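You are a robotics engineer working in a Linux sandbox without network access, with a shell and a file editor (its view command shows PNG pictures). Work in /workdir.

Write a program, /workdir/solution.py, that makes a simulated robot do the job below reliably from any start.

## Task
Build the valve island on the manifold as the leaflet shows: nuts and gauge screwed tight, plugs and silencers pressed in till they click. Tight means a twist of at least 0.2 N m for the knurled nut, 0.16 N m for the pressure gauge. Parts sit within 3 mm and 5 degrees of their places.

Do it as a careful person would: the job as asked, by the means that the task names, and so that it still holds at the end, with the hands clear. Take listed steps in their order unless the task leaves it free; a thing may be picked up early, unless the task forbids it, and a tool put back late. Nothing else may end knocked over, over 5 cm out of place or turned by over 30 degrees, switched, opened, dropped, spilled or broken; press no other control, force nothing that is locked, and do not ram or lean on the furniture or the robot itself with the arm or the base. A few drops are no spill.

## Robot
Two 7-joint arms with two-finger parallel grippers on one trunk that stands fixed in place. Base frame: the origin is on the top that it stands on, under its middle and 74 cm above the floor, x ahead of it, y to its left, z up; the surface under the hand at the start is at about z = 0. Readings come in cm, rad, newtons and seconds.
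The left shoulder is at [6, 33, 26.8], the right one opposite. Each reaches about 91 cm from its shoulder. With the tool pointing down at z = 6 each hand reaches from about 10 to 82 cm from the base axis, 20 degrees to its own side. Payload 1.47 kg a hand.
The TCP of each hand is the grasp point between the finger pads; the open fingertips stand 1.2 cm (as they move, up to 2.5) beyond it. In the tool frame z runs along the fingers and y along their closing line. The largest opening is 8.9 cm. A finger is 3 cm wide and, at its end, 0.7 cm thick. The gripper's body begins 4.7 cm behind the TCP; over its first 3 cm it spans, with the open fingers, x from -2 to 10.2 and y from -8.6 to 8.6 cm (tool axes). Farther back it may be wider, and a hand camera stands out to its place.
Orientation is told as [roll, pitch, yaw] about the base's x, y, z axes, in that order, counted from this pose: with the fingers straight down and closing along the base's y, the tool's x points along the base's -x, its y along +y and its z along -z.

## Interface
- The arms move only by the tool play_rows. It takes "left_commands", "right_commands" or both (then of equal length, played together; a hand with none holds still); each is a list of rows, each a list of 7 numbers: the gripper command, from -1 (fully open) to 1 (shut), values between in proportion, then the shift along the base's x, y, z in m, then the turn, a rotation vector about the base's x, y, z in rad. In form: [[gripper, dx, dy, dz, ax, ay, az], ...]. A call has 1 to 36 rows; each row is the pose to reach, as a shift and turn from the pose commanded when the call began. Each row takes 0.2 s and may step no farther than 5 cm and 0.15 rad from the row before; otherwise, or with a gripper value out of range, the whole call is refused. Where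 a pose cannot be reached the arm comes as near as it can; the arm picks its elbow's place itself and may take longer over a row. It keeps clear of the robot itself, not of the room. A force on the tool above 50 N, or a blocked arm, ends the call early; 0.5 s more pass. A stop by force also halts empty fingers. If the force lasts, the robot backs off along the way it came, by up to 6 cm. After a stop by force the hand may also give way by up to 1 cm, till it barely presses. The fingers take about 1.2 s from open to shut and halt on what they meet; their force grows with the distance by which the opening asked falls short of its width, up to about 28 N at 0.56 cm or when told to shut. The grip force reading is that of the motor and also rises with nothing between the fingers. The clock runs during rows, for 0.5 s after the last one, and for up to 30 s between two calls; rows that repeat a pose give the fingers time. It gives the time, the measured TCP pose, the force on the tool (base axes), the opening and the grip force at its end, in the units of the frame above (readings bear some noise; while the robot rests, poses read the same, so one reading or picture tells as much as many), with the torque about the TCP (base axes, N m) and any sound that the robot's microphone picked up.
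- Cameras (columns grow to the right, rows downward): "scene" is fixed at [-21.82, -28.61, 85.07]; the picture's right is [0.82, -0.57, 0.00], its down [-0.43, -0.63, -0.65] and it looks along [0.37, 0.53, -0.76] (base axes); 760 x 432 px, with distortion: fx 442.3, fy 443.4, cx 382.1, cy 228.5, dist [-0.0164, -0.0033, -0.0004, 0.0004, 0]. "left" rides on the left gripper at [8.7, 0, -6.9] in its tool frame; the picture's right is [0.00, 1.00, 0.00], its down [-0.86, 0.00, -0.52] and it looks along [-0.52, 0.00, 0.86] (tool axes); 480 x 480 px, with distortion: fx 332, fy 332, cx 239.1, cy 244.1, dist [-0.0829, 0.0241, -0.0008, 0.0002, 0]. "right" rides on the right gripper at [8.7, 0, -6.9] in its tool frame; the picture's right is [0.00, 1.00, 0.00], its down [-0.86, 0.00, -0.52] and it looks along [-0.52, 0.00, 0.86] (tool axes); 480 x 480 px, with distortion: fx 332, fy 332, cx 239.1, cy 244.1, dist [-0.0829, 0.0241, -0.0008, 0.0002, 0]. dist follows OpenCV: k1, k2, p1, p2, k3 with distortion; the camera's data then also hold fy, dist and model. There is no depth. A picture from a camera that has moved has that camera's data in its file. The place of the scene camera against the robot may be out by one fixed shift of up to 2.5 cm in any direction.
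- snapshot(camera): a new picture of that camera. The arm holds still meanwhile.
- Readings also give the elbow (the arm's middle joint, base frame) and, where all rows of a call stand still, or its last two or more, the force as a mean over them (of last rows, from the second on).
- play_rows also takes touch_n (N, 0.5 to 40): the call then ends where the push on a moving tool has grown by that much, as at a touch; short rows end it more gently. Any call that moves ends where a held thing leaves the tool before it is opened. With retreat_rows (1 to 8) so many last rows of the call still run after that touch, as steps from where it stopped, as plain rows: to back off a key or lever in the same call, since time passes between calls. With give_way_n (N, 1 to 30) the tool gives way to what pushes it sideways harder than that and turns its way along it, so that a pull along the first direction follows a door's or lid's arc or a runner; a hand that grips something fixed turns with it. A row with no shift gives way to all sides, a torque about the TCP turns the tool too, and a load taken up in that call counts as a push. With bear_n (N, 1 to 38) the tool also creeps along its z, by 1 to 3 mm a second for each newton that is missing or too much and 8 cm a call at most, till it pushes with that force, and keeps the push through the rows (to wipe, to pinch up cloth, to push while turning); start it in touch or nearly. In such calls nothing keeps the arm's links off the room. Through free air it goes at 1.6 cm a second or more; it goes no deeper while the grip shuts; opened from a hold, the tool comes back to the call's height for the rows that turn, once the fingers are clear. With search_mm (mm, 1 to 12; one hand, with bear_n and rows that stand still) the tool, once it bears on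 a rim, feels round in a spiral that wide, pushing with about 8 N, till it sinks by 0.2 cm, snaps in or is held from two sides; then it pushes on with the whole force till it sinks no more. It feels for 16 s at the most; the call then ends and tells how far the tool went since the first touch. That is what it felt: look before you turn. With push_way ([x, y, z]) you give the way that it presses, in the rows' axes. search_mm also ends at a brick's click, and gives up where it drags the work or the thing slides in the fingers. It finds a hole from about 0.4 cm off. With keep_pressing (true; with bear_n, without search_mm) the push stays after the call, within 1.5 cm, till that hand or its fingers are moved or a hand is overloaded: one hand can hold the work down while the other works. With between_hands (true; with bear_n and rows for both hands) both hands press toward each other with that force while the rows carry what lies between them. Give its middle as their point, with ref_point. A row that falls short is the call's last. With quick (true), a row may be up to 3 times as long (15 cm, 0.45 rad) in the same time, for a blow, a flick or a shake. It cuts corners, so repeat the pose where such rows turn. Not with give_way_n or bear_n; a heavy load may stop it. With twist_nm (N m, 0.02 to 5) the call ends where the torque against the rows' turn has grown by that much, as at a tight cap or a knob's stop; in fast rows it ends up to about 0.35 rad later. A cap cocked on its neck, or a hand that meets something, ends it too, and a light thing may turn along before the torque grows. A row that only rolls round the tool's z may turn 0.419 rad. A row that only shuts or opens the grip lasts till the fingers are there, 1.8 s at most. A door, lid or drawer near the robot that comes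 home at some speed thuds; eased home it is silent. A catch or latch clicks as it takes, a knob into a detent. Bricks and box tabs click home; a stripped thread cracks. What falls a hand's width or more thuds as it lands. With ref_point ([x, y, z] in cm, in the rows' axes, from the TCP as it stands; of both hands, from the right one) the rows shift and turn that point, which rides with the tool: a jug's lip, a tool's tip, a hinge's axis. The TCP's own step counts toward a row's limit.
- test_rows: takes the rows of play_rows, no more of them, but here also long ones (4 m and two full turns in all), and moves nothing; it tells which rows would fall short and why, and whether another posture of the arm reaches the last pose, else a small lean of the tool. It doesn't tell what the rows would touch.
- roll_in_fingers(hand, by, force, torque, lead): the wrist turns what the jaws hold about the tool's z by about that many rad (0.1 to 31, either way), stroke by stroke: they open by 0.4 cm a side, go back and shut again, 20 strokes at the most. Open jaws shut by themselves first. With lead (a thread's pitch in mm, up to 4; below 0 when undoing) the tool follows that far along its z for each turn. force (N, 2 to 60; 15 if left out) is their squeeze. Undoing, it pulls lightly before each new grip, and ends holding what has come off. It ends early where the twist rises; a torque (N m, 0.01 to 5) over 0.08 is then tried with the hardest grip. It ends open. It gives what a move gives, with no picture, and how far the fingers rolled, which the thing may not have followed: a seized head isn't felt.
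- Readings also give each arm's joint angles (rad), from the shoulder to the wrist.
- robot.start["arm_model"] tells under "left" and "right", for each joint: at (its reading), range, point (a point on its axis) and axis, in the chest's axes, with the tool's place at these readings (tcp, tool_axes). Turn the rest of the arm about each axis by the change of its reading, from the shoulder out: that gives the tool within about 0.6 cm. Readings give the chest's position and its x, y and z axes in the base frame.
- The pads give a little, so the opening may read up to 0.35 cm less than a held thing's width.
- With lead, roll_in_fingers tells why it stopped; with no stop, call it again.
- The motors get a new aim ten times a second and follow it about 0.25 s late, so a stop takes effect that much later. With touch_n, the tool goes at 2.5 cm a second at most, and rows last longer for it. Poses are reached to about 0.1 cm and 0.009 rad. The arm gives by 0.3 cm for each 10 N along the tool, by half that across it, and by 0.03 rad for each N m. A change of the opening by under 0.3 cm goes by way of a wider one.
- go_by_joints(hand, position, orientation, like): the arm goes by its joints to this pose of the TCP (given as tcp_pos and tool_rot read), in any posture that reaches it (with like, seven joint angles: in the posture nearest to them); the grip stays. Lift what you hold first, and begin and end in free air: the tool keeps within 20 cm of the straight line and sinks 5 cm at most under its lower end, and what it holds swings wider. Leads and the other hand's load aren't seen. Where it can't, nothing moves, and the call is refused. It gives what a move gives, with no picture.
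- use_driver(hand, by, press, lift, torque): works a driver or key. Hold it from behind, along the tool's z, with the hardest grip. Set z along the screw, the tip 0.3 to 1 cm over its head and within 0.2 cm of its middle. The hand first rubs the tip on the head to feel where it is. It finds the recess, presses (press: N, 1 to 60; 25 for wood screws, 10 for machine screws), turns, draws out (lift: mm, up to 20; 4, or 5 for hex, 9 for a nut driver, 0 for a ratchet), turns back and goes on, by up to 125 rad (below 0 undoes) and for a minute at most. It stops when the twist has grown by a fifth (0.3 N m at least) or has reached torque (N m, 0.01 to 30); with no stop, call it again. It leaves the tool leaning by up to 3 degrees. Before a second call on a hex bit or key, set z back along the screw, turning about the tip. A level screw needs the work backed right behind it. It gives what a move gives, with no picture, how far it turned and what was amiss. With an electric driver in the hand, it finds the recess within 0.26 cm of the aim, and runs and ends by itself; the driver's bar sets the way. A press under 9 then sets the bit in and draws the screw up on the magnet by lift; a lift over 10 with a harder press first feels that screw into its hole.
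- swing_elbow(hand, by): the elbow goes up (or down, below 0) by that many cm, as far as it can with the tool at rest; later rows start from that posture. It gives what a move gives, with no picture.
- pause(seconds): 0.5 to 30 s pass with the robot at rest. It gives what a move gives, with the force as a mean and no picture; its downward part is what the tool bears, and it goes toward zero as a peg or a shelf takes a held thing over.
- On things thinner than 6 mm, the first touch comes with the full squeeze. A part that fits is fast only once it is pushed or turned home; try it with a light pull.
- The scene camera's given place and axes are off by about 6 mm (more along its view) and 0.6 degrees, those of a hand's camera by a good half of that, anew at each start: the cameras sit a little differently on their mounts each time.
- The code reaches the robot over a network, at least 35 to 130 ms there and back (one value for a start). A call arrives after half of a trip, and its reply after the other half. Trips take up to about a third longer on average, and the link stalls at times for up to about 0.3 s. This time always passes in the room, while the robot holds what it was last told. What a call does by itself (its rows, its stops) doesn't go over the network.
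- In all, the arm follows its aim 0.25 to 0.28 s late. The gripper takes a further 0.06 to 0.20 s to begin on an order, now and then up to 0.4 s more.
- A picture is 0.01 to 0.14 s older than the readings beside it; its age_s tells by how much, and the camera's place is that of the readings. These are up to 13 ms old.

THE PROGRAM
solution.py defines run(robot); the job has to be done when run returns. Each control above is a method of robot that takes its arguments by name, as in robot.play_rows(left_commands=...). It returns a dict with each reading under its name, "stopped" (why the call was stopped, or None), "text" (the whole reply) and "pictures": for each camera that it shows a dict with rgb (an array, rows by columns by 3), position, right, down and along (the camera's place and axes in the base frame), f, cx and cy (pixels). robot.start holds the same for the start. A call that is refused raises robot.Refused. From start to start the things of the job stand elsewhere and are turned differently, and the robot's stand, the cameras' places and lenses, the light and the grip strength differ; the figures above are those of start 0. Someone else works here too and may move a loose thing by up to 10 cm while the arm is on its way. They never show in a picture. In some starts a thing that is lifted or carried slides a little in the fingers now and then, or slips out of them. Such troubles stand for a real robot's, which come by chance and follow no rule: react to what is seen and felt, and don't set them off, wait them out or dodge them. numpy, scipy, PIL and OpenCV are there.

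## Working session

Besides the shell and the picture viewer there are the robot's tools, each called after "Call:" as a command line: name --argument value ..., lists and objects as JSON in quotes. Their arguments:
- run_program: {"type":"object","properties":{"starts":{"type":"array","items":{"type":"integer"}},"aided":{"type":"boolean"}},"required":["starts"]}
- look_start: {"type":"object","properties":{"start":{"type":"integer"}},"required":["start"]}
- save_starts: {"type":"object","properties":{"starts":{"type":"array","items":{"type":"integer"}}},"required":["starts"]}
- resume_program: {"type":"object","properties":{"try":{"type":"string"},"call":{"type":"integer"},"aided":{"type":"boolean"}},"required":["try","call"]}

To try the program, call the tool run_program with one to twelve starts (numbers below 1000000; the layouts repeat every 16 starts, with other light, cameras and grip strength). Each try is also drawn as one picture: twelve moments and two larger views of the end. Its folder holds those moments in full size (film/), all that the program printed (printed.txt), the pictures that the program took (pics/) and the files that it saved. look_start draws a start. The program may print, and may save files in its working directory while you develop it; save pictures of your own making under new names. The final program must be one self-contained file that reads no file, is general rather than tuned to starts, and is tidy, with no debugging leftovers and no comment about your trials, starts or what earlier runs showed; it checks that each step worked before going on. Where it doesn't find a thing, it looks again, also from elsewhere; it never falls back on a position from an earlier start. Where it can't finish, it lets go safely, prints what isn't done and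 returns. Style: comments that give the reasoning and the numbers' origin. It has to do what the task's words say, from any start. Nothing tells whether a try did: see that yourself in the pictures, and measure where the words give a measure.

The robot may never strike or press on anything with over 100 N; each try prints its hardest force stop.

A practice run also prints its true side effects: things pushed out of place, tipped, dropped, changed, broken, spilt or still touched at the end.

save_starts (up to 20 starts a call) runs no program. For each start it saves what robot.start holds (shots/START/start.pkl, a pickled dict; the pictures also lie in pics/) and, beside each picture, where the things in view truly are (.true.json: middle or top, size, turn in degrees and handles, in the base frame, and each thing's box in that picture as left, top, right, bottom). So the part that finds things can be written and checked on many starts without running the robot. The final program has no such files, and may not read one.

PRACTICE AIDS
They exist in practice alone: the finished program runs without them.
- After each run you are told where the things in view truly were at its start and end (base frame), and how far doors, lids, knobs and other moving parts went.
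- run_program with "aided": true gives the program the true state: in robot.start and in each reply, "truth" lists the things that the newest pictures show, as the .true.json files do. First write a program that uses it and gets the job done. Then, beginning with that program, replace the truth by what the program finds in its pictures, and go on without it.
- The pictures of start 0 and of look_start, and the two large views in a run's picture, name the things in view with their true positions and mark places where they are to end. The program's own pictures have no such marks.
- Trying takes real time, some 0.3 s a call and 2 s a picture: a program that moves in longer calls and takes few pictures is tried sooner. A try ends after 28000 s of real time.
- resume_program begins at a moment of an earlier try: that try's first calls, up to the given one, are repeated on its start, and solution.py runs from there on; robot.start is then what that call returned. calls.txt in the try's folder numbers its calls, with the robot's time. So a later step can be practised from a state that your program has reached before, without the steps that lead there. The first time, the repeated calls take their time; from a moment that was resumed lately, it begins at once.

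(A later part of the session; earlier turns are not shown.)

```bash
cd /workdir; cat dev/src/00_head.py dev/src/05_debug.py dev/src/10_geometry.py dev/src/20_arm.py
```

```text
"""Builds the valve island that the leaflet shows."""
import functools
import itertools
import math
import re

import cv2
import numpy as np
from scipy import ndimage
from scipy.optimize import least_squares
from scipy.spatial.transform import Rotation


class Trouble(Exception):
    """A step did not work out. Whoever catches this looks again and tries another way."""


import pickle, time, os, traceback
np.set_printoptions(precision=2, suppress=True, linewidth=200)
_LOG = [None]; _N = [0]; _T = [0.0]; _PICS = []
def log(*a):
    if _LOG[0] is None: _LOG[0] = open('log.txt', 'w')
    _LOG[0].write('%6.1f ' % _T[0] + ' '.join(('%.2f' % v) if isinstance(v, (float, np.floating)) else str(v) for v in a) + '\n'); _LOG[0].flush()
def log_reply(hand, what):
    L = hand.cell.reply; h = hand.name; _T[0] = L['time']
    extra = [l for l in L['text'].split('\n') if not l.startswith(('time', 'left_', 'right_', 'chest', 'left joints', 'right joints', 'head pan', 'stopped', 'truth'))]
    log('    ', h[0], what, L[h + '_tcp_pos'], 'err', hand.pose[:3, 3] - hand.aim[:3, 3], 'F', L[h + '_ft_force'], 'Tz', L[h + '_torque'][2], 'op', L[h + '_opening'], L[h + '_grip_force'], 'q3,7', L[h + '_joint angles'][2], L[h + '_joint angles'][6], (L['stopped'] or '')[:110], str(extra)[:300] if extra else '')
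def log_picture(cell, name, reply, why, picture):
    d = {k: v for k, v in cell.reply.items() if k not in ('text', 'pictures', 'arm_model')}
    p = dict(reply['pictures'][name]); p['rgb'] = cv2.imencode('.png', p['rgb'])[1]
    d.update(truth=reply.get('truth'), pic=p, cam=name, why=why, pose=picture.pose)
    pickle.dump(d, open('p%03d_%s.pkl' % (_N[0], why.replace(' ', '_')), 'wb')); log('   picture', _N[0], name, why); picture.number = _N[0]; picture.truth = reply.get('truth'); _N[0] += 1
def log_pose(T):
    return '%s yaw %.1f tilt %.1f' % (T[:3, 3], math.degrees(yaw_of(T)), math.degrees(tilt_of(T)))


# --------------------------------------------------------------------------------------
# Poses are 4 x 4 matrices, lengths are in cm and angles in rad.
# --------------------------------------------------------------------------------------
X, Y, Z = np.eye(3)
FINGERS_DOWN = np.diag([-1.0, 1.0, -1.0, 1.0])  # the tool at roll = pitch = yaw = 0


def turn(axis, angle):
    """Pose (or a stack of them) that turns about a unit axis through the origin."""
    angle = np.asarray(angle, float)[..., None, None]
    x, y, z = axis
    k = np.array([[0, -z, y, 0], [z, 0, -x, 0], [-y, x, 0, 0], [0, 0, 0, 0]], float)
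    return np.eye(4) + np.sin(angle) * k + (1 - np.cos(angle)) * (k @ k)


def shift(vector):
    """Pose (or a stack of them) that shifts by a vector."""
    vector = np.asarray(vector, float)
    pose = np.tile(np.eye(4), vector.shape[:-1] + (1, 1))
    pose[..., :3, 3] = vector
    return pose


def turn_by(rotation_vector):
    angle = np.linalg.norm(rotation_vector)
    return turn(np.asarray(rotation_vector) / angle, angle) if angle > 1e-12 else np.eye(4)


def turn_about(point, rotation_vector):
    return shift(point) @ turn_by(rotation_vector) @ shift(-np.asarray(point, float))


def flat(x, y, z=0.0, yaw=0.0):
    """Pose of something that stands upright."""
    return shift((x, y, z)) @ turn(Z, yaw)


def frame(x_axis, y_axis, z_axis, origin=(0, 0, 0)):
    pose = shift(origin)
    pose[:3, :3] = np.column_stack([x_axis, y_axis, z_axis])
    return pose


def pointing(z_axis, origin=(0, 0, 0)):
    """Some pose whose z axis lies along the given direction."""
    z_axis = unit(z_axis)
    x_axis = unit(np.cross(Y if abs(z_axis[1]) < 0.9 else X, z_axis))
    return frame(x_axis, np.cross(z_axis, x_axis), z_axis, origin)


def inverse(pose):
    return np.linalg.inv(pose)


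def apply(pose, points):
    """Points (n x 3, or one) taken through a pose or through each of a stack of poses."""
    points = np.asarray(points, float)
    if points.ndim == 1:
        return pose[..., :3, :3] @ points + pose[..., :3, 3]
    return points @ np.swapaxes(pose[..., :3, :3], -1, -2) + pose[..., None, :3, 3]


def unit(vector):
    vector = np.asarray(vector, float)
    return vector / np.maximum(np.linalg.norm(vector, axis=-1, keepdims=True), 1e-12)


def wrap(angle):
    return (angle + math.pi) % (2 * math.pi) - math.pi


def yaw_of(pose):
    return math.atan2(pose[1, 0], pose[0, 0])


def tilt_of(pose):
    """Angle between a pose's z axis and the vertical."""
    return np.arccos(np.clip(pose[..., 2, 2], -1, 1))


def lean_of(tool):
    """Angle between the fingers and straight down."""
    return math.pi - tilt_of(tool)


def difference(goal, pose):
    """Shift and rotation vector (base axes) that take a pose to the goal."""
    spin = Rotation.from_matrix(goal[..., :3, :3] @ np.swapaxes(pose[..., :3, :3], -1, -2))
    return goal[..., :3, 3] - pose[..., :3, 3], spin.as_rotvec()


def moved(pose, by=(0, 0, 0), spin=(0, 0, 0)):
    """The pose shifted, and turned about its own origin, both in base axes."""
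    return shift(by) @ turn_about(pose[:3, 3], spin) @ pose


def tool_pose(position, roll=0.0, pitch=0.0, yaw=0.0):
    """Pose of the tool from its position and orientation as the robot tells them."""
    return shift(position) @ turn(Z, yaw) @ turn(Y, pitch) @ turn(X, roll) @ FINGERS_DOWN


class Solid:
    """Something to keep clear of: a box or an upright cylinder, and the gap that it is owed."""

    def __init__(self, pose, half, gap, cylinder=False):
        self.pose, self.half, self.gap, self.cylinder = pose, np.array(half, float), gap, cylinder
        self.to_own = inverse(pose)
        extent = np.abs(pose[:3, :3]) @ self.half + gap
        self.low, self.high = pose[:3, 3] - extent, pose[:3, 3] + extent

    @classmethod
    def between(cls, low, high, gap, pose=np.eye(4), cylinder=False):
        low, high = np.array(low, float), np.array(high, float)
        return cls(pose @ shift((low + high) / 2), (high - low) / 2, gap, cylinder)

    @classmethod
    def capsule(cls, a, b, radius):
        a, b = np.array(a, float), np.array(b, float)
        return cls(pointing(b - a, (a + b) / 2), (0, 0, np.linalg.norm(b - a) / 2), radius)

    def distance(self, points):
        """How far the points are outside the solid and its gap; below 0 within."""
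        own = np.abs(apply(self.to_own, points))
        x, y, z = (own[..., i] - self.half[i] for i in range(3))
        if self.cylinder:
            x, y = np.hypot(own[..., 0], own[..., 1]) - self.half[0], -np.inf
        outside = np.sqrt(np.maximum(x, 0) ** 2 + np.maximum(y, 0) ** 2 + np.maximum(z, 0) ** 2)
        return outside + np.minimum(np.maximum(np.maximum(x, y), z), 0) - self.gap


AMPLE = 3.0  # more clearance than this makes no difference to a choice


def clearance(centres, radii, solids):
    """Least distance from each of n sets of balls (n x m x 3) to the solids, AMPLE at most."""
    least = np.full(len(centres), AMPLE)
    reach = radii[:, None] + AMPLE
    low, high = centres.min(0) - reach, centres.max(0) + reach
    for solid in solids:
        near = ((high > solid.low) & (low < solid.high)).all(1)
        if near.any():
            least = np.minimum(least, (solid.distance(centres[:, near]) - radii[near]).min(1))
    return least


def balls_along(a, b, radius):
    """Rows [x, y, z, radius] of balls that fill a capsule to within a seventh of its radius."""
    count = math.ceil(np.linalg.norm(np.subtract(b, a)) / radius) + 1
    return np.column_stack([np.linspace(a, b, count), np.full(count, radius)])


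# --------------------------------------------------------------------------------------
# The robot's shape and kinematics. Sizes not given with the task are measured off pictures.
# --------------------------------------------------------------------------------------
FULL_OPENING = 8.9

# Capsules round the right arm's links with all joints at 0, from the arm's foot:
# (joints before the link, one end, other end, radius). The left arm is its mirror image.
LINKS = (
    (0, (0, 0, 0), (0, 0, 15), 5.2), (1, (0, 0, 15), (0, 0, 26.7), 5.0),
    (2, (0, 0, 26.7), (0, 7.5, 26.7), 5.0), (2, (0, 7.5, 26.7), (0, 7.5, 38), 5.0),
    (2, (0, 7.5, 38), (0, 0, 38), 5.0), (2, (0, 0, 38), (0, 0, 45), 4.8),
    (3, (0, 0, 45), (0, 0, 50), 4.6), (3, (0, 0, 50), (5.25, 0, 56), 4.6),
    (4, (5.25, 0, 56), (5.25, -7.5, 56), 4.6), (4, (5.25, -7.5, 56), (-2.5, -7.5, 63), 4.6),
    (4, (-2.5, -7.5, 63), (-2.5, 0, 63), 4.6), (4, (-2.5, 0, 63), (-2.5, 0, 74), 4.6),
    (5, (-2.5, 0, 74), (-2.5, -6, 82), 3.8), (5, (-2.5, -6, 82), (-2.5, -6, 90.3), 3.8),
    (6, (-2.5, -6, 90.3), (-2.5, 2, 90.3), 4.5), (6, (-2.5, 1, 90.3), (-10.1, 0, 90), 4.5),
    (6, (-10.1, 0, 88.5), (-10.1, 0, 97), 4.5), (7, (-10.1, 0, 97), (-10.1, 0, 102), 4.2),
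)
ROBOT_GAP = 1.2  # the robot itself stops about 1 cm short of its own body

# Foot, neck, bracket and pole of the mast between the arms, and the arms' foot plates and cables.
FIXED_BODY = [
    Solid.between((-5, -5, 0), (5, 5, 4), 0.9, cylinder=True),
    Solid.between((-3.6, -3.6, 4), (3.6, 3.6, 8.5), 0.9, cylinder=True),
    Solid.between((-11, -2.8, 8.4), (7.4, 2.8, 10.7), 0.5),
    Solid.capsule((-0.3, 0, 10.6), (-21, 0, 80), 1.7 + ROBOT_GAP),
] + [solid for y in (-33, 33) for solid in (
    Solid.between((-0.4, y - 6.4, 0), (12.4, y + 6.4, 1.0), 0.6, cylinder=True),
    Solid.between((-5, y - 3, 0), (2, y + 3, 5), ROBOT_GAP))]


def fingertip(opening):
    """How far the fingertips stand beyond the TCP: they swing on 5.5 cm links."""
    return math.sqrt(5.5 ** 2 - (opening / 2 - 0.82) ** 2) - 2.98


@functools.lru_cache(maxsize=None)
def hand_balls(opening):
    """Balls that fill the gripper and its camera, in the tool's frame."""
    tip, pad = fingertip(opening), opening / 2
    hinge = (0, min(pad + 4.4, 7.9), tip - 7.1)
    finger = np.vstack([
        balls_along((-1.15, pad + 0.35, tip - 0.35), (1.15, pad + 0.35, tip - 0.35), 0.38),
        *(balls_along((x, pad + 0.35, tip - 0.8), (x, pad + 0.35, tip - 3.6), 0.42)
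          for x in (-1.15, 1.15)),
        balls_along((0, pad + 0.7, tip - 1.5), (0, pad + 0.9, tip - 4.2), 0.85),
        balls_along((0, pad + 1.6, tip - 4.9), hinge, 0.85),
        balls_along(hinge, (0, 4, -8.5), 1.0),
        [(0, 2.6, -7.4, 2.7), (0, 1.5, -10.5, 3.8), (0, 1.5, -14, 3.8), (-4, 1, -9.9, 2.0)]])
    middle = [(0, 0, -7.4, 2.7), (8.9, 0, -8.2, 2.2), (6, 0, -10.3, 1.5), (0, 5, -16.5, 1.6)]
    return np.vstack([finger, finger * (1, -1, 1, 1), middle])


# A few large balls round the same gripper do for keeping it off the robot's own arms.
HAND_HULL = np.array([(0, 0, -1, 3.5), (0, 4.5, -5.5, 3.2), (0, -4.5, -5.5, 3.2), (0, 0, -10, 5.4),
                      (8.9, 0, -8.2, 3.2)])

# Ways of holding the arm, in order of preference: (third joint, wrist turned over). With the
# third joint at 0 the arm lies in one upright plane, which takes the least room.
POSTURES = ((0.0, False), (0.6, False), (-0.6, False), (0.5, True), (-0.5, True),
            (1.2, False), (-1.2, False))


class Kinematics:
    """One arm's joints and links, for whole stacks of poses at a time."""

    def __init__(self, start, name):
        model = start["arm_model"][name]
        chest = frame(*start["chest axes"], start["chest position"])
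        self.limits = np.array(model["range"]) + (0.06, -0.06)
        self.points = apply(chest, model["point"])
        self.axes = unit(np.array(model["axis"]) @ chest[:3, :3].T)
        tool = chest @ frame(*model["tool_axes"], model["tcp"])
        tool[:3, :3] = Rotation.from_matrix(tool[:3, :3]).as_matrix()

        # The model is given at the present readings: turn it back to all joints at 0.
        back = self.links(-np.array([model["at"]]))[:, 0]
        self.axes = np.array([pose[:3, :3] @ axis for pose, axis in zip(back, self.axes)])
        self.points = np.array([apply(pose, point) for pose, point in zip(back, self.points)])
        self.tool = back[7] @ tool
        self.foot = self.points[0] * (1, 1, 0)
        self.side = np.sign(self.foot[1])
        mirror = (1, -self.side, 1)
        self.capsules = [(link, self.foot + np.multiply(a, mirror),
                          self.foot + np.multiply(b, mirror), radius)
                         for link, a, b, radius in LINKS]
        balls = [(link, ball) for link, a, b, radius in self.capsules
                 for ball in balls_along(a, b, radius)]
        balls += [(8, (*apply(self.tool, ball[:3]), ball[3])) for ball in HAND_HULL]
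        self.ball_link = np.array([link for link, _ in balls])
        self.ball = np.array([ball for _, ball in balls])

    def links(self, joints):
        """For n sets of joint angles, how each of the 8 links has moved (8 x n x 4 x 4)."""
        poses = [np.tile(np.eye(4), (len(joints), 1, 1))]
        for point, axis, angle in zip(self.points, self.axes, joints.T):
            own = turn(axis, angle)
            own[:, :3, 3] = point - own[:, :3, :3] @ point
            poses.append(poses[-1] @ own)
        return np.array(poses)

    def forward(self, joints):
        return self.links(np.atleast_2d(joints))[7] @ self.tool

    def solve(self, goals, posture=POSTURES[0], seed=None):
        """Joint angles for a stack of tool poses, by damped Newton steps; and which are valid."""
        third, turned_over = posture
        if seed is None:
            wrist = apply(goals, (0, 0, -24)) - self.foot
            joints = np.tile([0, -0.2, third, 2.2, 0, 1.1, 0], (len(goals), 1))
            joints[:, 0] = np.arctan2(wrist[:, 1], wrist[:, 0]) * self.axes[0, 2] - third
            if turned_over:
                joints[:, 4:6] = (math.copysign(2.7, -third), -1.0)
            own = inverse(self.forward(joints)) @ goals
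            joints[:, 6] = np.arctan2(own[:, 1, 0] - own[:, 0, 1], own[:, 0, 0] + own[:, 1, 1])
            joints[:, 6] *= np.sign(self.axes[6] @ self.tool[:3, 2])
        else:
            joints = np.array(np.broadcast_to(seed, (len(goals), 7)))
        free = [0, 1, 3, 4, 5, 6]
        lever = 20.0  # cm per rad, to weigh turns against shifts
        open_ = np.arange(len(goals))
        for _ in range(25):
            links = self.links(joints[open_])
            tools = links[7] @ self.tool
            by, spin = difference(goals[open_], tools)
            error = np.hstack([by, lever * spin])
            axes = np.stack([links[i][:, :3, :3] @ self.axes[i] for i in free], 1)
            points = np.stack([apply(links[i], self.points[i]) for i in free], 1)
            rates = np.concatenate([np.cross(axes, tools[:, None, :3, 3] - points), lever * axes], 2)
            step = np.linalg.solve(rates @ rates.transpose(0, 2, 1) + 0.3 * np.eye(6),
                                   rates @ error[..., None])[..., 0]
            step *= np.minimum(1, 0.5 / np.maximum(np.abs(step).max(1, keepdims=True), 1e-9))
            joints[np.ix_(open_, free)] += step
            open_ = open_[np.abs(error).max(1) > 0.005]
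            if not len(open_):
                break
        middle = self.limits.mean(1)
        joints = middle + wrap(joints - middle)
        valid = ((joints > self.limits[:, 0]) & (joints < self.limits[:, 1])).all(1)
        valid &= joints[:, 3] > 0.75  # the elbow is straight at 0.4 and goes soft and slow near it
        valid[open_] = False
        return joints, valid

    def clearance(self, joints, solids):
        """Least distance of the links from the solids, and of the wrist and hand from the arm."""
        links = self.links(joints)
        centres = np.stack([apply(links[min(link, 7)], ball[:3])
                            for link, ball in zip(self.ball_link, self.ball)], 1)
        radii, link = self.ball[:, 3], self.ball_link
        moving = (link >= 2) & (link <= 7)
        least = clearance(centres[:, moving], radii[moving], solids)
        for inner, outer in ((link <= 2, link >= 6), ((link == 3) | (link == 4), link == 8)):
            apart = np.linalg.norm(centres[:, inner, None] - centres[:, None, outer], axis=-1)
            apart -= radii[inner, None] + radii[outer] + 0.3
            least = np.minimum(least, apart.min((1, 2)))
        return least

    def solids(self, joints):
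        """The arm at these joint angles, as the other arm has to see it."""
        links = self.links(np.array([joints]))[:, 0]
        solids = [Solid.capsule(apply(links[link], a), apply(links[link], b), radius + ROBOT_GAP)
                  for link, a, b, radius in self.capsules]
        return solids + [Solid(links[7] @ self.tool @ shift(ball[:3]), (0, 0, 0), ball[3] + 2.5)
                         for ball in HAND_HULL]
```

```bash
cd /workdir; cat dev/src/30_picture.py dev/src/50_motion.py dev/c1.py dev/build.py
```

```text
# --------------------------------------------------------------------------------------
# Pictures
# --------------------------------------------------------------------------------------
def camera_pose(data):
    pose = frame(data["right"], data["down"], data["along"], data["position"])
    pose[:3, :3] = Rotation.from_matrix(pose[:3, :3]).as_matrix()
    return pose


def sample(image, pixels):
    """An image's values between its pixels."""
    pixels = np.asarray(pixels, np.float32)
    rows = pixels if pixels.ndim == 3 else pixels.reshape(1, -1, 2)
    values = cv2.remap(image, rows, None, cv2.INTER_LINEAR, borderMode=cv2.BORDER_REPLICATE)
    return values.reshape(pixels.shape[:-1] + image.shape[2:])


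class Picture:
    """A picture with its camera's pose and lens, and the pixels that the robot does not hide."""

    def __init__(self, data, pose, tool=None, opening=None):
        self.rgb, self.pose, self.tool, self.opening = data["rgb"], pose, tool, opening
        self.focal = np.array([data["f"], data.get("fy", data["f"])])
        self.centre = np.array([data["cx"], data["cy"]])
        self.distortion = np.array(data.get("dist", np.zeros(5)), float)
        self.clear = np.zeros(self.rgb.shape[:2], np.uint8)
        self.clear[2:-2, 2:-2] = 1

    @property
    def eye(self):
        return self.pose[:3, 3]

    def project(self, points):
        """Pixels of points in the base frame; far outside the picture for those behind it."""
        own = (np.asarray(points) - self.eye) @ self.pose[:3, :3]
        depth = np.maximum(own[..., 2], 1e-3)
        x, y = own[..., 0] / depth, own[..., 1] / depth
        r2 = np.minimum(x * x + y * y, 2.0)  # the lens formula folds back beyond the picture
        k1, k2, p1, p2, k3 = self.distortion
        radial = 1 + r2 * (k1 + r2 * (k2 + r2 * k3))
        bent = np.stack([x * radial + 2 * p1 * x * y + p2 * (r2 + 2 * x * x),
                         y * radial + 2 * p2 * x * y + p1 * (r2 + 2 * y * y)], -1)
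        return np.clip(self.centre + self.focal * bent, -2e4, 2e4)

    def on_level(self, pixels, height):
        """Where the rays through these pixels meet a level plane."""
        pixels = np.asarray(pixels, float)
        lens = np.array([[self.focal[0], 0, self.centre[0]], [0, self.focal[1], self.centre[1]],
                         [0, 0, 1]])
        straight = cv2.undistortPoints(pixels.reshape(-1, 1, 2), lens, self.distortion)[:, 0]
        rays = np.column_stack([straight, np.ones(len(straight))]) @ self.pose[:3, :3].T
        points = self.eye + rays * ((height - self.eye[2]) / np.minimum(rays[:, 2:], -1e-3))
        return points.reshape(pixels.shape[:-1] + (3,))

    def shows(self, pixels):
        return sample(self.clear, pixels) > 0

    def outline(self, points, mask, value):
        """Paints the convex outline of some points into a mask."""
        if ((points - self.eye) @ self.pose[:3, 2]).min() > 0.5:
            corners = np.round(self.project(points) * 8).astype(np.int32)
            cv2.fillConvexPoly(mask, cv2.convexHull(corners), value, shift=3)


# --------------------------------------------------------------------------------------
# Moving
# --------------------------------------------------------------------------------------
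TRAVEL_GAP = 0.8  # kept on top of each solid's own gap where the arm goes fast
NO_LOAD = np.zeros((0, 4))


class Hand:
    """One arm with its gripper and camera."""

    def __init__(self, cell, name):
        self.cell, self.name = cell, name
        start = cell.robot.start
        self.arm = Kinematics(start, name)
        self.aim = self.pose  # the pose last commanded, which rows count from
        self.asked = self.opening  # the opening last commanded
        self.load = NO_LOAD  # balls that fill what the hand holds, in the tool's frame
        self.mount = inverse(self.pose) @ camera_pose(start["pictures"][name])
        self.parked = False

    def reading(self, key):
        return self.cell.reply[f"{self.name}_{key}"]

    @property
    def pose(self):
        return tool_pose(self.reading("tcp_pos"), *self.reading("tool_rot"))

    @property
    def joints(self):
        return np.array(self.reading("joint angles"))

    @property
    def opening(self):
        return float(np.clip(self.reading("opening"), 0, FULL_OPENING))

    @property
    def force(self):
        return np.array(self.cell.reply.get(f"{self.name}_mean force", self.reading("ft_force")))

    @property
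    def other(self):
        return next(hand for hand in self.cell.hands if hand is not self)

    def balls(self, opening=None):
        return np.vstack([hand_balls(round(self.opening if opening is None else opening, 1)),
                          self.load])

    def surroundings(self, without=(), other_joints=None):
        """Everything that this arm has to keep clear of."""
        joints = self.other.joints if other_joints is None else other_joints
        return self.cell.room.solids(without) + self.other.arm.solids(joints)

    # ---- rows ----

    def play(self, steps, **options):
        """Plays (opening, pose) steps as rows. Returns why the call stopped early, or None."""
        rows = []
        for opening, pose in steps:
            by, spin = difference(pose, self.aim)
            rows.append([float(v) for v in (1 - 2 * opening / FULL_OPENING, *by / 100, *spin)])
        begin, self.parked = self.aim, False
        reply = self.cell.take(self.cell.robot.play_rows(**{f"{self.name}_commands": rows}, **options))
        stopped = reply["stopped"]
        row = re.search(r"row (\d+)", stopped or "")
        self.rows_done = min(int(row.group(1)), len(steps)) if row else len(steps)
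        self.asked, end = steps[self.rows_done - 1]
        if stopped and "on the row's line" in stopped:
            way = unit(end[:3, 3] - begin[:3, 3])
            self.aim = moved(end, way * (way @ (self.pose[:3, 3] - end[:3, 3])))
        elif stopped or "out of reach" in reply["text"]:
            self.aim, stopped = self.pose, stopped or "out of reach"
        else:
            self.aim = end
        log_reply(self, 'rows%d %s' % (len(rows), options or ''))  #DBG
        return stopped

    def line(self, goal, opening=None, step=2.5, rest=0, **options):
        """Goes straight to a pose, by `step` cm a row at the most, then rests for some rows."""
        opening = self.asked if opening is None else opening
        by, spin = difference(goal, self.aim)
        count = max(1, min(36 - rest, math.ceil(np.linalg.norm(by) / step)),
                    math.ceil(np.linalg.norm(spin) / 0.13))
        poses = [moved(self.aim, by * part, spin * part) for part in np.arange(1, count + 1) / count]
        return self.play([(opening, pose) for pose in poses + poses[-1:] * rest], **options)

    def nudge(self, by, **options):
        return self.line(moved(self.aim, by), **options)

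    def grip(self, opening):
        """Opens or shuts the fingers. A row that does nothing else lasts till they are there."""
        self.play([(min(opening, FULL_OPENING), self.aim)] * 2)

    def settle(self, goal):
        """Takes up the 0.1 to 0.2 cm by which the joints stick short of a pose in free air.

        They move in steps of about 0.06 cm at the tool, so less than that is left alone.
        """
        for _ in range(3):
            by, spin = difference(goal, self.pose)
            if np.linalg.norm(by[:2]) < 0.06 and np.linalg.norm(spin) < 0.006:
                break
            self.line(moved(self.aim, 0.75 * by, 0.75 * spin), rest=1)

    # ---- travel by the joints ----

    def slack(self, joints, solids, balls):
        """Least clearance of the links and of these balls on the tool, for sets of joint angles."""
        centres = apply(self.arm.forward(joints), balls[:, :3])
        return np.minimum(self.arm.clearance(joints, solids), clearance(centres, balls[:, 3], solids))

    def leg_is_clear(self, begin, end, solids):
        """Whether the joints can go evenly from one set of angles to another."""
        # 60 cm is about the longest lever: no point moves more than 1.2 cm between samples.
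        count = math.ceil(np.abs(end - begin) @ (60, 60, 40, 45, 30, 30, 10) / 1.2 / 1.5) + 2
        slack = self.slack(np.linspace(begin, end, count), solids, self.balls())
        # An end that lies in a tight place may be left or reached, but not by a tighter one.
        ramp = 0.05 * np.arange(count)
        need = np.minimum(np.minimum(slack[0] + ramp, slack[-1] + ramp[::-1]) - 0.15, TRAVEL_GAP)
        return bool((slack >= need).all())

    def tucked(self, base_angle, roll=0.0):
        """Joint angles with the arm drawn in and up: the TCP 29 cm out and 42 cm high."""
        return np.array([base_angle, -0.62, 0, 2.07, 0, 1.69, roll])

    def route(self, goal, solids):
        """Joint angles to pass on the way to the goal: none, or higher ones, or drawn in."""
        begin = self.joints

        def above(joints):
            raised = shift([(0, 0, 5), (0, 0, 11), (0, 0, 22)]) @ self.arm.forward(joints)
            found, valid = self.arm.solve(raised, seed=joints)
            return [[]] + [[q] for q in found[valid]]

        known = {}

        def clear(a, b):
            key = (a.tobytes(), b.tobytes())
            if key not in known:
                known[key] = self.leg_is_clear(a, b, solids)
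            return known[key]

        ups, downs = above(begin), above(goal)
        ends = sorted(itertools.product(range(len(ups)), range(len(downs))), key=sum)
        halfway = self.tucked((begin[0] + goal[0]) / 2, (begin[6] + goal[6]) / 2)
        both = [self.tucked(q[0] + 0.7 * q[2], q[6]) for q in (begin, goal)]
        for middle in ([], [halfway], both):
            if all(self.slack(q[None], solids, self.balls())[0] > 0 for q in middle):
                for up, down in ends:
                    path = [begin] + ups[up] + middle + downs[down] + [goal]
                    if all(clear(a, b) for a, b in zip(path, path[1:])):
                        return path
        return None

    def travel(self, goal):
        """Goes through free air to these joint angles."""
        path = self.route(goal, self.surroundings())
        if path is None:
            raise Trouble(f"the {self.name} arm finds no clear way")
        self.parked = False
        for begin, end in zip(path, path[1:]):
            for joints in self.pieces(begin, end):
                self.go(joints)

    def pieces(self, begin, end):
        """Cuts a leg till each piece is one that go_by_joints takes as it is.

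        It would seek another way for a tool that strays 20 cm from the line or sinks by 5 cm.
        """
        way = self.arm.forward(np.linspace(begin, end, 9))[:, :3, 3]
        stray = np.linalg.norm(way - np.linspace(way[0], way[-1], 9), axis=1).max()
        if stray < 14 and way[:, 2].min() > min(way[0, 2], way[-1, 2]) - 3:
            return [end]
        middle = (begin + end) / 2
        return self.pieces(begin, middle) + self.pieces(middle, end)

    def go(self, joints):
        pose = self.arm.forward(joints)[0]
        angles = Rotation.from_matrix((pose @ FINGERS_DOWN)[:3, :3]).as_euler("xyz")
        try:
            reply = self.cell.take(self.cell.robot.go_by_joints(
                hand=self.name, position=pose[:3, 3].tolist(), orientation=angles.tolist(),
                like=joints.tolist()))
        except self.cell.robot.Refused as refusal:
            raise Trouble(f"the {self.name} arm was refused its way: {refusal}") from None
        self.aim = self.pose if reply["stopped"] else pose
        log_reply(self, 'go dq %.2f' % np.abs(self.joints - joints).max())  #DBG
        if reply["stopped"]:
            raise Trouble(f"the {self.name} arm stopped on its way: {reply['stopped']}")

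    # ---- the camera ----

    def look(self, why=""):
        reply = self.cell.robot.snapshot(camera=self.name)
        picture = Picture(reply["pictures"][self.name], self.pose @ self.mount, self.pose, self.opening)
        log_picture(self.cell, self.name, reply, why, picture)  #DBG
        return picture


class Room:
    def __init__(s): s.right=-46.5; s.far=66
    def solids(s, without=()):
        return FIXED_BODY+[Solid.between((-50,-150,-10),(150,150,14),0.3),Solid.between((38,-60,-10),(150,50,30),0.3),Solid.between((-50,-150,0),(150,s.right,150),0),Solid.between((s.far,-150,0),(150,150,150),0)]
class Cell:
    def __init__(s,robot):
        s.robot=robot; s.reply=robot.start; s.room=Room(); s.hands=[Hand(s,'left'),Hand(s,'right')]
    def take(s,reply): s.reply=reply; return reply
def run(robot):
    c=Cell(robot); L,R=c.hands
    pickle.dump(robot.start,open('start.pkl','wb'))
    for h in c.hands:
        if h.pose[2,3]<40: h.nudge((0,0,40-h.pose[2,3]),step=4)
    c.room.right=min(-46.5,R.pose[1,3]-12)
    for h in sorted(c.hands,key=lambda h:-h.pose[1,3]*h.arm.side):
        h.travel(h.tucked(0.0))
    c.room.right=-46.5
    L.travel(L.tucked(-0.8))
    def view(h,eye,yaw,pitch=0.54):
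        T=tool_pose((0,0,0),0,pitch,yaw); T=moved(T,np.array(eye)-(T@h.mount)[:3,3])
        q,v=h.arm.solve(T[None]); log('view',eye,q,v,h.slack(q,h.surroundings(),h.balls()))
        h.travel(q[0]); h.look('over')
    view(R,(36,-30,54),math.pi); view(R,(28,-4,54),math.pi+0.5); R.travel(R.tucked(0.0))
    view(L,(34,18,54),math.pi-0.3); view(L,(32,50,54),math.pi+0.3); L.travel(L.tucked(-0.8))
    rep=robot.snapshot(camera='scene'); log_picture(c,'scene',rep,'scene',Picture(rep['pictures']['scene'],camera_pose(rep['pictures']['scene'])))
import sys,glob,re,os
# build.py [final] [extra script] [-x prefix ...]
args=sys.argv[1:]; final='final' in args
parts=sorted(glob.glob('/workdir/dev/src/*.py'))
upto=[a for a in args if a.isdigit()]
if upto: parts=[p for p in parts if int(os.path.basename(p)[:2])<=int(upto[0])]
if final: parts=[p for p in parts if 'debug' not in p]
src=''.join(open(p).read() for p in parts+[a for a in args if a.endswith('.py')])
if final: src=''.join(l for l in src.splitlines(True) if '#DBG' not in l)
out='/workdir/dev/lib.py' if 'lib' in args else '/workdir/solution.py'
open(out,'w').write(src.rstrip()+'\n'); compile(src,out,'exec'); print(out,src.count('\n'),'lines')
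```

```bash
cd /workdir; for s in 16 17 19 23; do echo == $s; cut -c1-230 runs/014_start$s/log.txt; done; cat dev/pm.py; cat dev/ba0.py
```

```text
== 16
   0.8      l rows1  [34.77, 50.05, 39.98] err [ 0.05 -0.06 -0.02] F [-0.3, -0.5, 0.4] Tz 0.03 op 8.88 0.00 q3,7 0.10 2.56  
   1.7      r rows1  [31.76, 3.89, 40.0] err [-0.05 -0.03  0.  ] F [0.0, 0.6, 0.1] Tz 0.03 op 8.89 0.00 q3,7 0.11 -2.19  
   5.3      l go dq 0.02 [33.92, 33.04, 40.8] err [-0.01  0.04 -0.04] F [-0.4, -0.4, 0.2] Tz -0.03 op 8.88 0.00 q3,7 -0.01 0.01  
   6.8      r go dq 0.02 [31.79, 3.91, 51.09] err [0.01 0.02 0.04] F [0.1, 0.1, 0.9] Tz -0.04 op 8.89 0.00 q3,7 0.14 -2.17  
   9.9      r go dq 0.00 [33.98, -33.02, 51.82] err [ 0.02 -0.02 -0.02] F [0.3, 0.1, 0.4] Tz 0.00 op 8.89 0.10 q3,7 -0.00 0.00  
  11.2      r go dq 0.00 [33.98, -33.01, 40.86] err [ 0.02 -0.01  0.02] F [0.0, 0.3, 0.4] Tz -0.03 op 8.89 0.00 q3,7 -0.00 0.00  
  12.9      l go dq 0.01 [25.37, 53.11, 40.79] err [-0.08  0.06 -0.05] F [0.5, 0.3, 0.3] Tz 0.04 op 8.88 0.00 q3,7 0.00 -0.00  
  12.9 view (36, -30, 54) [[ 0.21 -1.11  0.    2.41 -0.11  1.31  0.21]] [ True] [-3.36]
  14.4      r go dq 0.03 [32.15, -30.24, 43.7] err [0. 0. 0.] F [0.1, 0.7, 0.5] Tz 0.03 op 8.89 0.00 q3,7 0.00 0.19 stopped (right hand): the arm was blocked (forearm on something outside); the commanded pose is now the measur ['t
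== 17
   1.0      l rows1  [39.09, -1.77, 40.03] err [-0.03 -0.02  0.03] F [0.4, 0.7, 0.7] Tz 0.02 op 8.88 0.00 q3,7 0.09 -2.33  
   2.0      r rows2  [6.84, -72.96, 40.0] err [ 0.01  0.07 -0.01] F [0.1, 0.1, -0.5] Tz 0.00 op 8.87 0.00 q3,7 -0.03 1.60  
   4.6      r go dq 0.00 [33.91, -32.93, 40.88] err [-0.04  0.07  0.02] F [-0.1, -0.6, 0.6] Tz -0.01 op 8.87 0.10 q3,7 0.00 -0.00  
   8.1      l go dq 0.02 [33.93, 33.06, 40.82] err [-0.02  0.06 -0.04] F [-0.4, 0.5, -0.5] Tz 0.01 op 8.88 0.00 q3,7 0.01 -0.01  
   9.8      l go dq 0.01 [25.43, 53.08, 40.85] err [-0.05  0.03 -0.01] F [-1.4, 0.5, 0.1] Tz 0.02 op 8.88 0.10 q3,7 0.00 -0.01  
   9.8 view (36, -30, 54) [[ 0.2  -1.11  0.    2.42 -0.11  1.3   0.2 ]] [ True] [-3.21]
  11.2      r go dq 0.00 [32.02, -30.02, 43.64] err [-0.02  0.07  0.06] F [-0.8, 0.7, -0.9] Tz -0.03 op 8.87 0.10 q3,7 0.00 0.20  
  11.2    picture 0 right over
  11.2 view (28, -4, 54) [[ 1.19 -0.83  0.    2.29 -0.35  1.26  0.73]] [ True] [-10.71]
== 19
   0.8      l rows1  [36.06, 54.04, 39.99] err [-0.02 -0.01 -0.01] F [-0.2, 0.0, -0.7] Tz -0.01 op 8.86 0.10 q3,7 0.21 2.46  
   1.8      r rows2  [38.74, 5.85, 40.0] err [ 0.04 -0.1   0.  ] F [-0.3, 0.1, -0.5] Tz 0.01 op 8.87 0.00 q3,7 0.08 -2.26  
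   5.4      l go dq 0.01 [33.94, 32.97, 40.85] err [-0.02 -0.03  0.  ] F [0.3, 0.3, -0.6] Tz 0.00 op 8.86 0.00 q3,7 0.01 -0.01  
   8.9      r go dq 0.02 [33.95, -33.04, 51.84] err [-0.02 -0.05  0.  ] F [-0.5, -0.1, -0.2] Tz 0.01 op 8.87 0.10 q3,7 -0.01 0.00  
  10.2      r go dq 0.02 [33.98, -32.96, 40.81] err [ 0.01  0.03 -0.03] F [0.1, -0.1, 0.3] Tz 0.02 op 8.87 0.10 q3,7 -0.01 0.01  
  12.1      l go dq 0.01 [25.45, 53.1, 40.82] err [-0.03  0.05 -0.03] F [0.0, -0.1, -0.2] Tz 0.00 op 8.86 0.20 q3,7 0.00 -0.01  
  12.1 view (36, -30, 54) [[ 0.2  -1.1   0.    2.4  -0.11  1.31  0.2 ]] [ True] [-3.24]
  13.6      r go dq 0.03 [32.18, -30.17, 43.7] err [0. 0. 0.] F [-1.4, -0.3, -0.3] Tz -0.03 op 8.87 0.00 q3,7 0.01 0.19 stopped (right hand): the arm was blocked (forearm on something outside); the commanded pose is now the measur
== 23
   1.3      l rows1  [38.34, -7.54, 40.0] err [-0.09  0.01  0.  ] F [0.3, 0.1, 0.2] Tz -0.01 op 8.88 0.10 q3,7 0.11 -2.23  
   2.1      r rows1  [43.28, -32.95, 40.0] err [-0.08  0.04 -0.01] F [0.1, 0.0, -0.5] Tz 0.00 op 8.89 0.00 q3,7 -0.86 -2.63  
import sys,cv2,numpy as np,pickle
# usage: pm.py out cols scale crop(x0,y0,x1,y1 or -) files...
out,cols,sc,crop=sys.argv[1],int(sys.argv[2]),float(sys.argv[3]),sys.argv[4]
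ims=[]
for f in sys.argv[5:]:
    if f.endswith('.pkl'):
        d=pickle.load(open(f,'rb')); im=list(d['pictures'].values())[0]['rgb'][...,::-1].copy()
    else: im=cv2.imread(f)
    if crop!='-':
        a,b,c,e=map(int,crop.split(',')); im=im[b:e,a:c]
    im=cv2.resize(im,None,fx=sc,fy=sc,interpolation=cv2.INTER_CUBIC if sc>1 else cv2.INTER_AREA)
    cv2.putText(im,f.split('/')[-1][:-4],(3,14),0,0.5,(0,255,255),1)
    ims.append(im)
H=max(i.shape[0] for i in ims);W=max(i.shape[1] for i in ims)
ims=[cv2.copyMakeBorder(i,0,H-i.shape[0],0,W-i.shape[1],0) for i in ims]
while len(ims)%cols: ims.append(ims[0]*0)
cv2.imwrite(out,np.vstack([np.hstack(ims[i:i+cols]) for i in range(0,len(ims),cols)]))
import sys; sys.path.insert(0,'/workdir/dev')
from vis0 import *; from kin0 import *
from scipy.optimize import least_squares
from scipy import ndimage as ndi
np.set_printoptions(precision=3,suppress=True,linewidth=170)
R0=np.diag([-1.,1,-1])
def rpy(r,p,y): return Rot.from_euler('xyz',[r,p,y]).as_matrix()@R0
def load(f):
    d=pickle.load(open(f,'rb')); h=d['cam']; c=Cam(d['pictures'][h]); c.h=h; c.d=d; c.f=f
    c.tp=np.array(d[h+'_tcp_pos']); c.tR=rpy(*d[h+'_tool_rot']); c.q=np.array(d[h+'_joint angles']); return c
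def dots(c,z=3.0,box=(12,28,-20,25),res=0.04):
    im,uv=c.ortho(*box,z,res); g=im.astype(np.float32).mean(2)
    bg=cv2.morphologyEx(cv2.GaussianBlur(g,(0,0),1.5),cv2.MORPH_CLOSE,cv2.getStructuringElement(cv2.MORPH_ELLIPSE,(31,31)))
    r=cv2.GaussianBlur(g,(0,0),1)/np.maximum(bg,1)
    lab,n=ndi.label(r<0.68); out=[]
    for i,sl in enumerate(ndi.find_objects(lab)):
        m=lab[sl]==i+1; a=m.sum()*res*res
        if not 0.3<a<1.3: continue
        yy,xx=np.nonzero(m); ev=np.linalg.eigvalsh(np.cov(yy,xx))
        if ev[1]>1.25*ev[0] or a/(4*np.pi*np.sqrt(ev.prod())*res*res)<0.97: continue
        P=np.array([box[1]-(yy.mean()+sl[0].start)*res,box[3]-(xx.mean()+sl[1].start)*res,z])
        out.append((P,c.proj(P),2*np.sqrt(a/np.pi)))
    return out
if __name__=='__main__':
    cams=[load(f) for f in sorted(glob.glob('/workdir/runs/005_start10/s*man.pkl'))]
    for c in cams[:9:2]+cams[9::2]: print(c.h,c.tR.T@(c.pos-c.tp),Rot.from_matrix(c.tR.T@c.R).as_rotvec())
    pts=[];obs=[]
    for k,c in enumerate(cams):
        for P,uv,d in dots(c):
            j=[i for i,Q in enumerate(pts) if np.linalg.norm(np.mean(Q,0)[:2]-P[:2])<0.62]
            if not j: pts.append([P]); j=[len(pts)-1]
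            else: pts[j[0]].append(P)
            obs.append((k,j[0],uv,d))
    for Q in sorted(pts,key=lambda Q:(round(Q[0][1]/3),Q[0][0])): print(len(Q),np.mean(Q,0),np.std(Q,0))
    pickle.dump((obs,pts),open('/tmp/obs.pkl','wb'))
def calib(c,x=None):
    if x is None: x=pickle.load(open('/workdir/dev/cal10.pkl','rb'))
    v={'left':[0.009,-0.054,-0.135,-0.003,0.005,-0.003],'right':[0.447,0.196,0.67,-0.005,-0.002,0.001]}[c.h] if not isinstance(x,dict) else x[c.h]
    p=c.tp+c.tR@[8.65,0,-6.93]; R=c.tR@np.array([[0,1,0],[-.856,0,-.517],[-.517,0,.856]]).T
    c.pos=p+R@v[:3]; c.R=R@Rot.from_rotvec(v[3:]).as_matrix(); return c
def rect(c,o,ex,ey,xr,yr,res,grid=1.0,gain=1.0):
    X,Y=np.meshgrid(np.arange(xr[0],xr[1],res),np.arange(yr[0],yr[1],res))
    uv=c.proj(np.array(o)+X[...,None]*ex+Y[...,None]*ey).astype(np.float32)
    im=cv2.remap(c.rgb,uv[...,0],uv[...,1],cv2.INTER_CUBIC)[...,::-1].copy()
    im=(255*(im/255.)**(1/gain)).astype(np.uint8)
    for gx in np.arange(np.ceil(xr[0]/grid),xr[1]/grid)*grid:
        u=int(round((gx-xr[0])/res))
        for gy in np.arange(np.ceil(yr[0]/grid),yr[1]/grid)*grid:
            v=int(round((gy-yr[0])/res)); cv2.circle(im,(u,v),1 if (gx and gy) else 2,(0,0,255),-1)
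            if gx==0 and round(gy/grid)%2==0: cv2.putText(im,'%g'%gy,(2,v+4),0,0.35,(0,255,255))
        if round(gx/grid)%2==0: cv2.putText(im,'%g'%gx,(u-6,10),0,0.35,(0,255,255))
    return im
```

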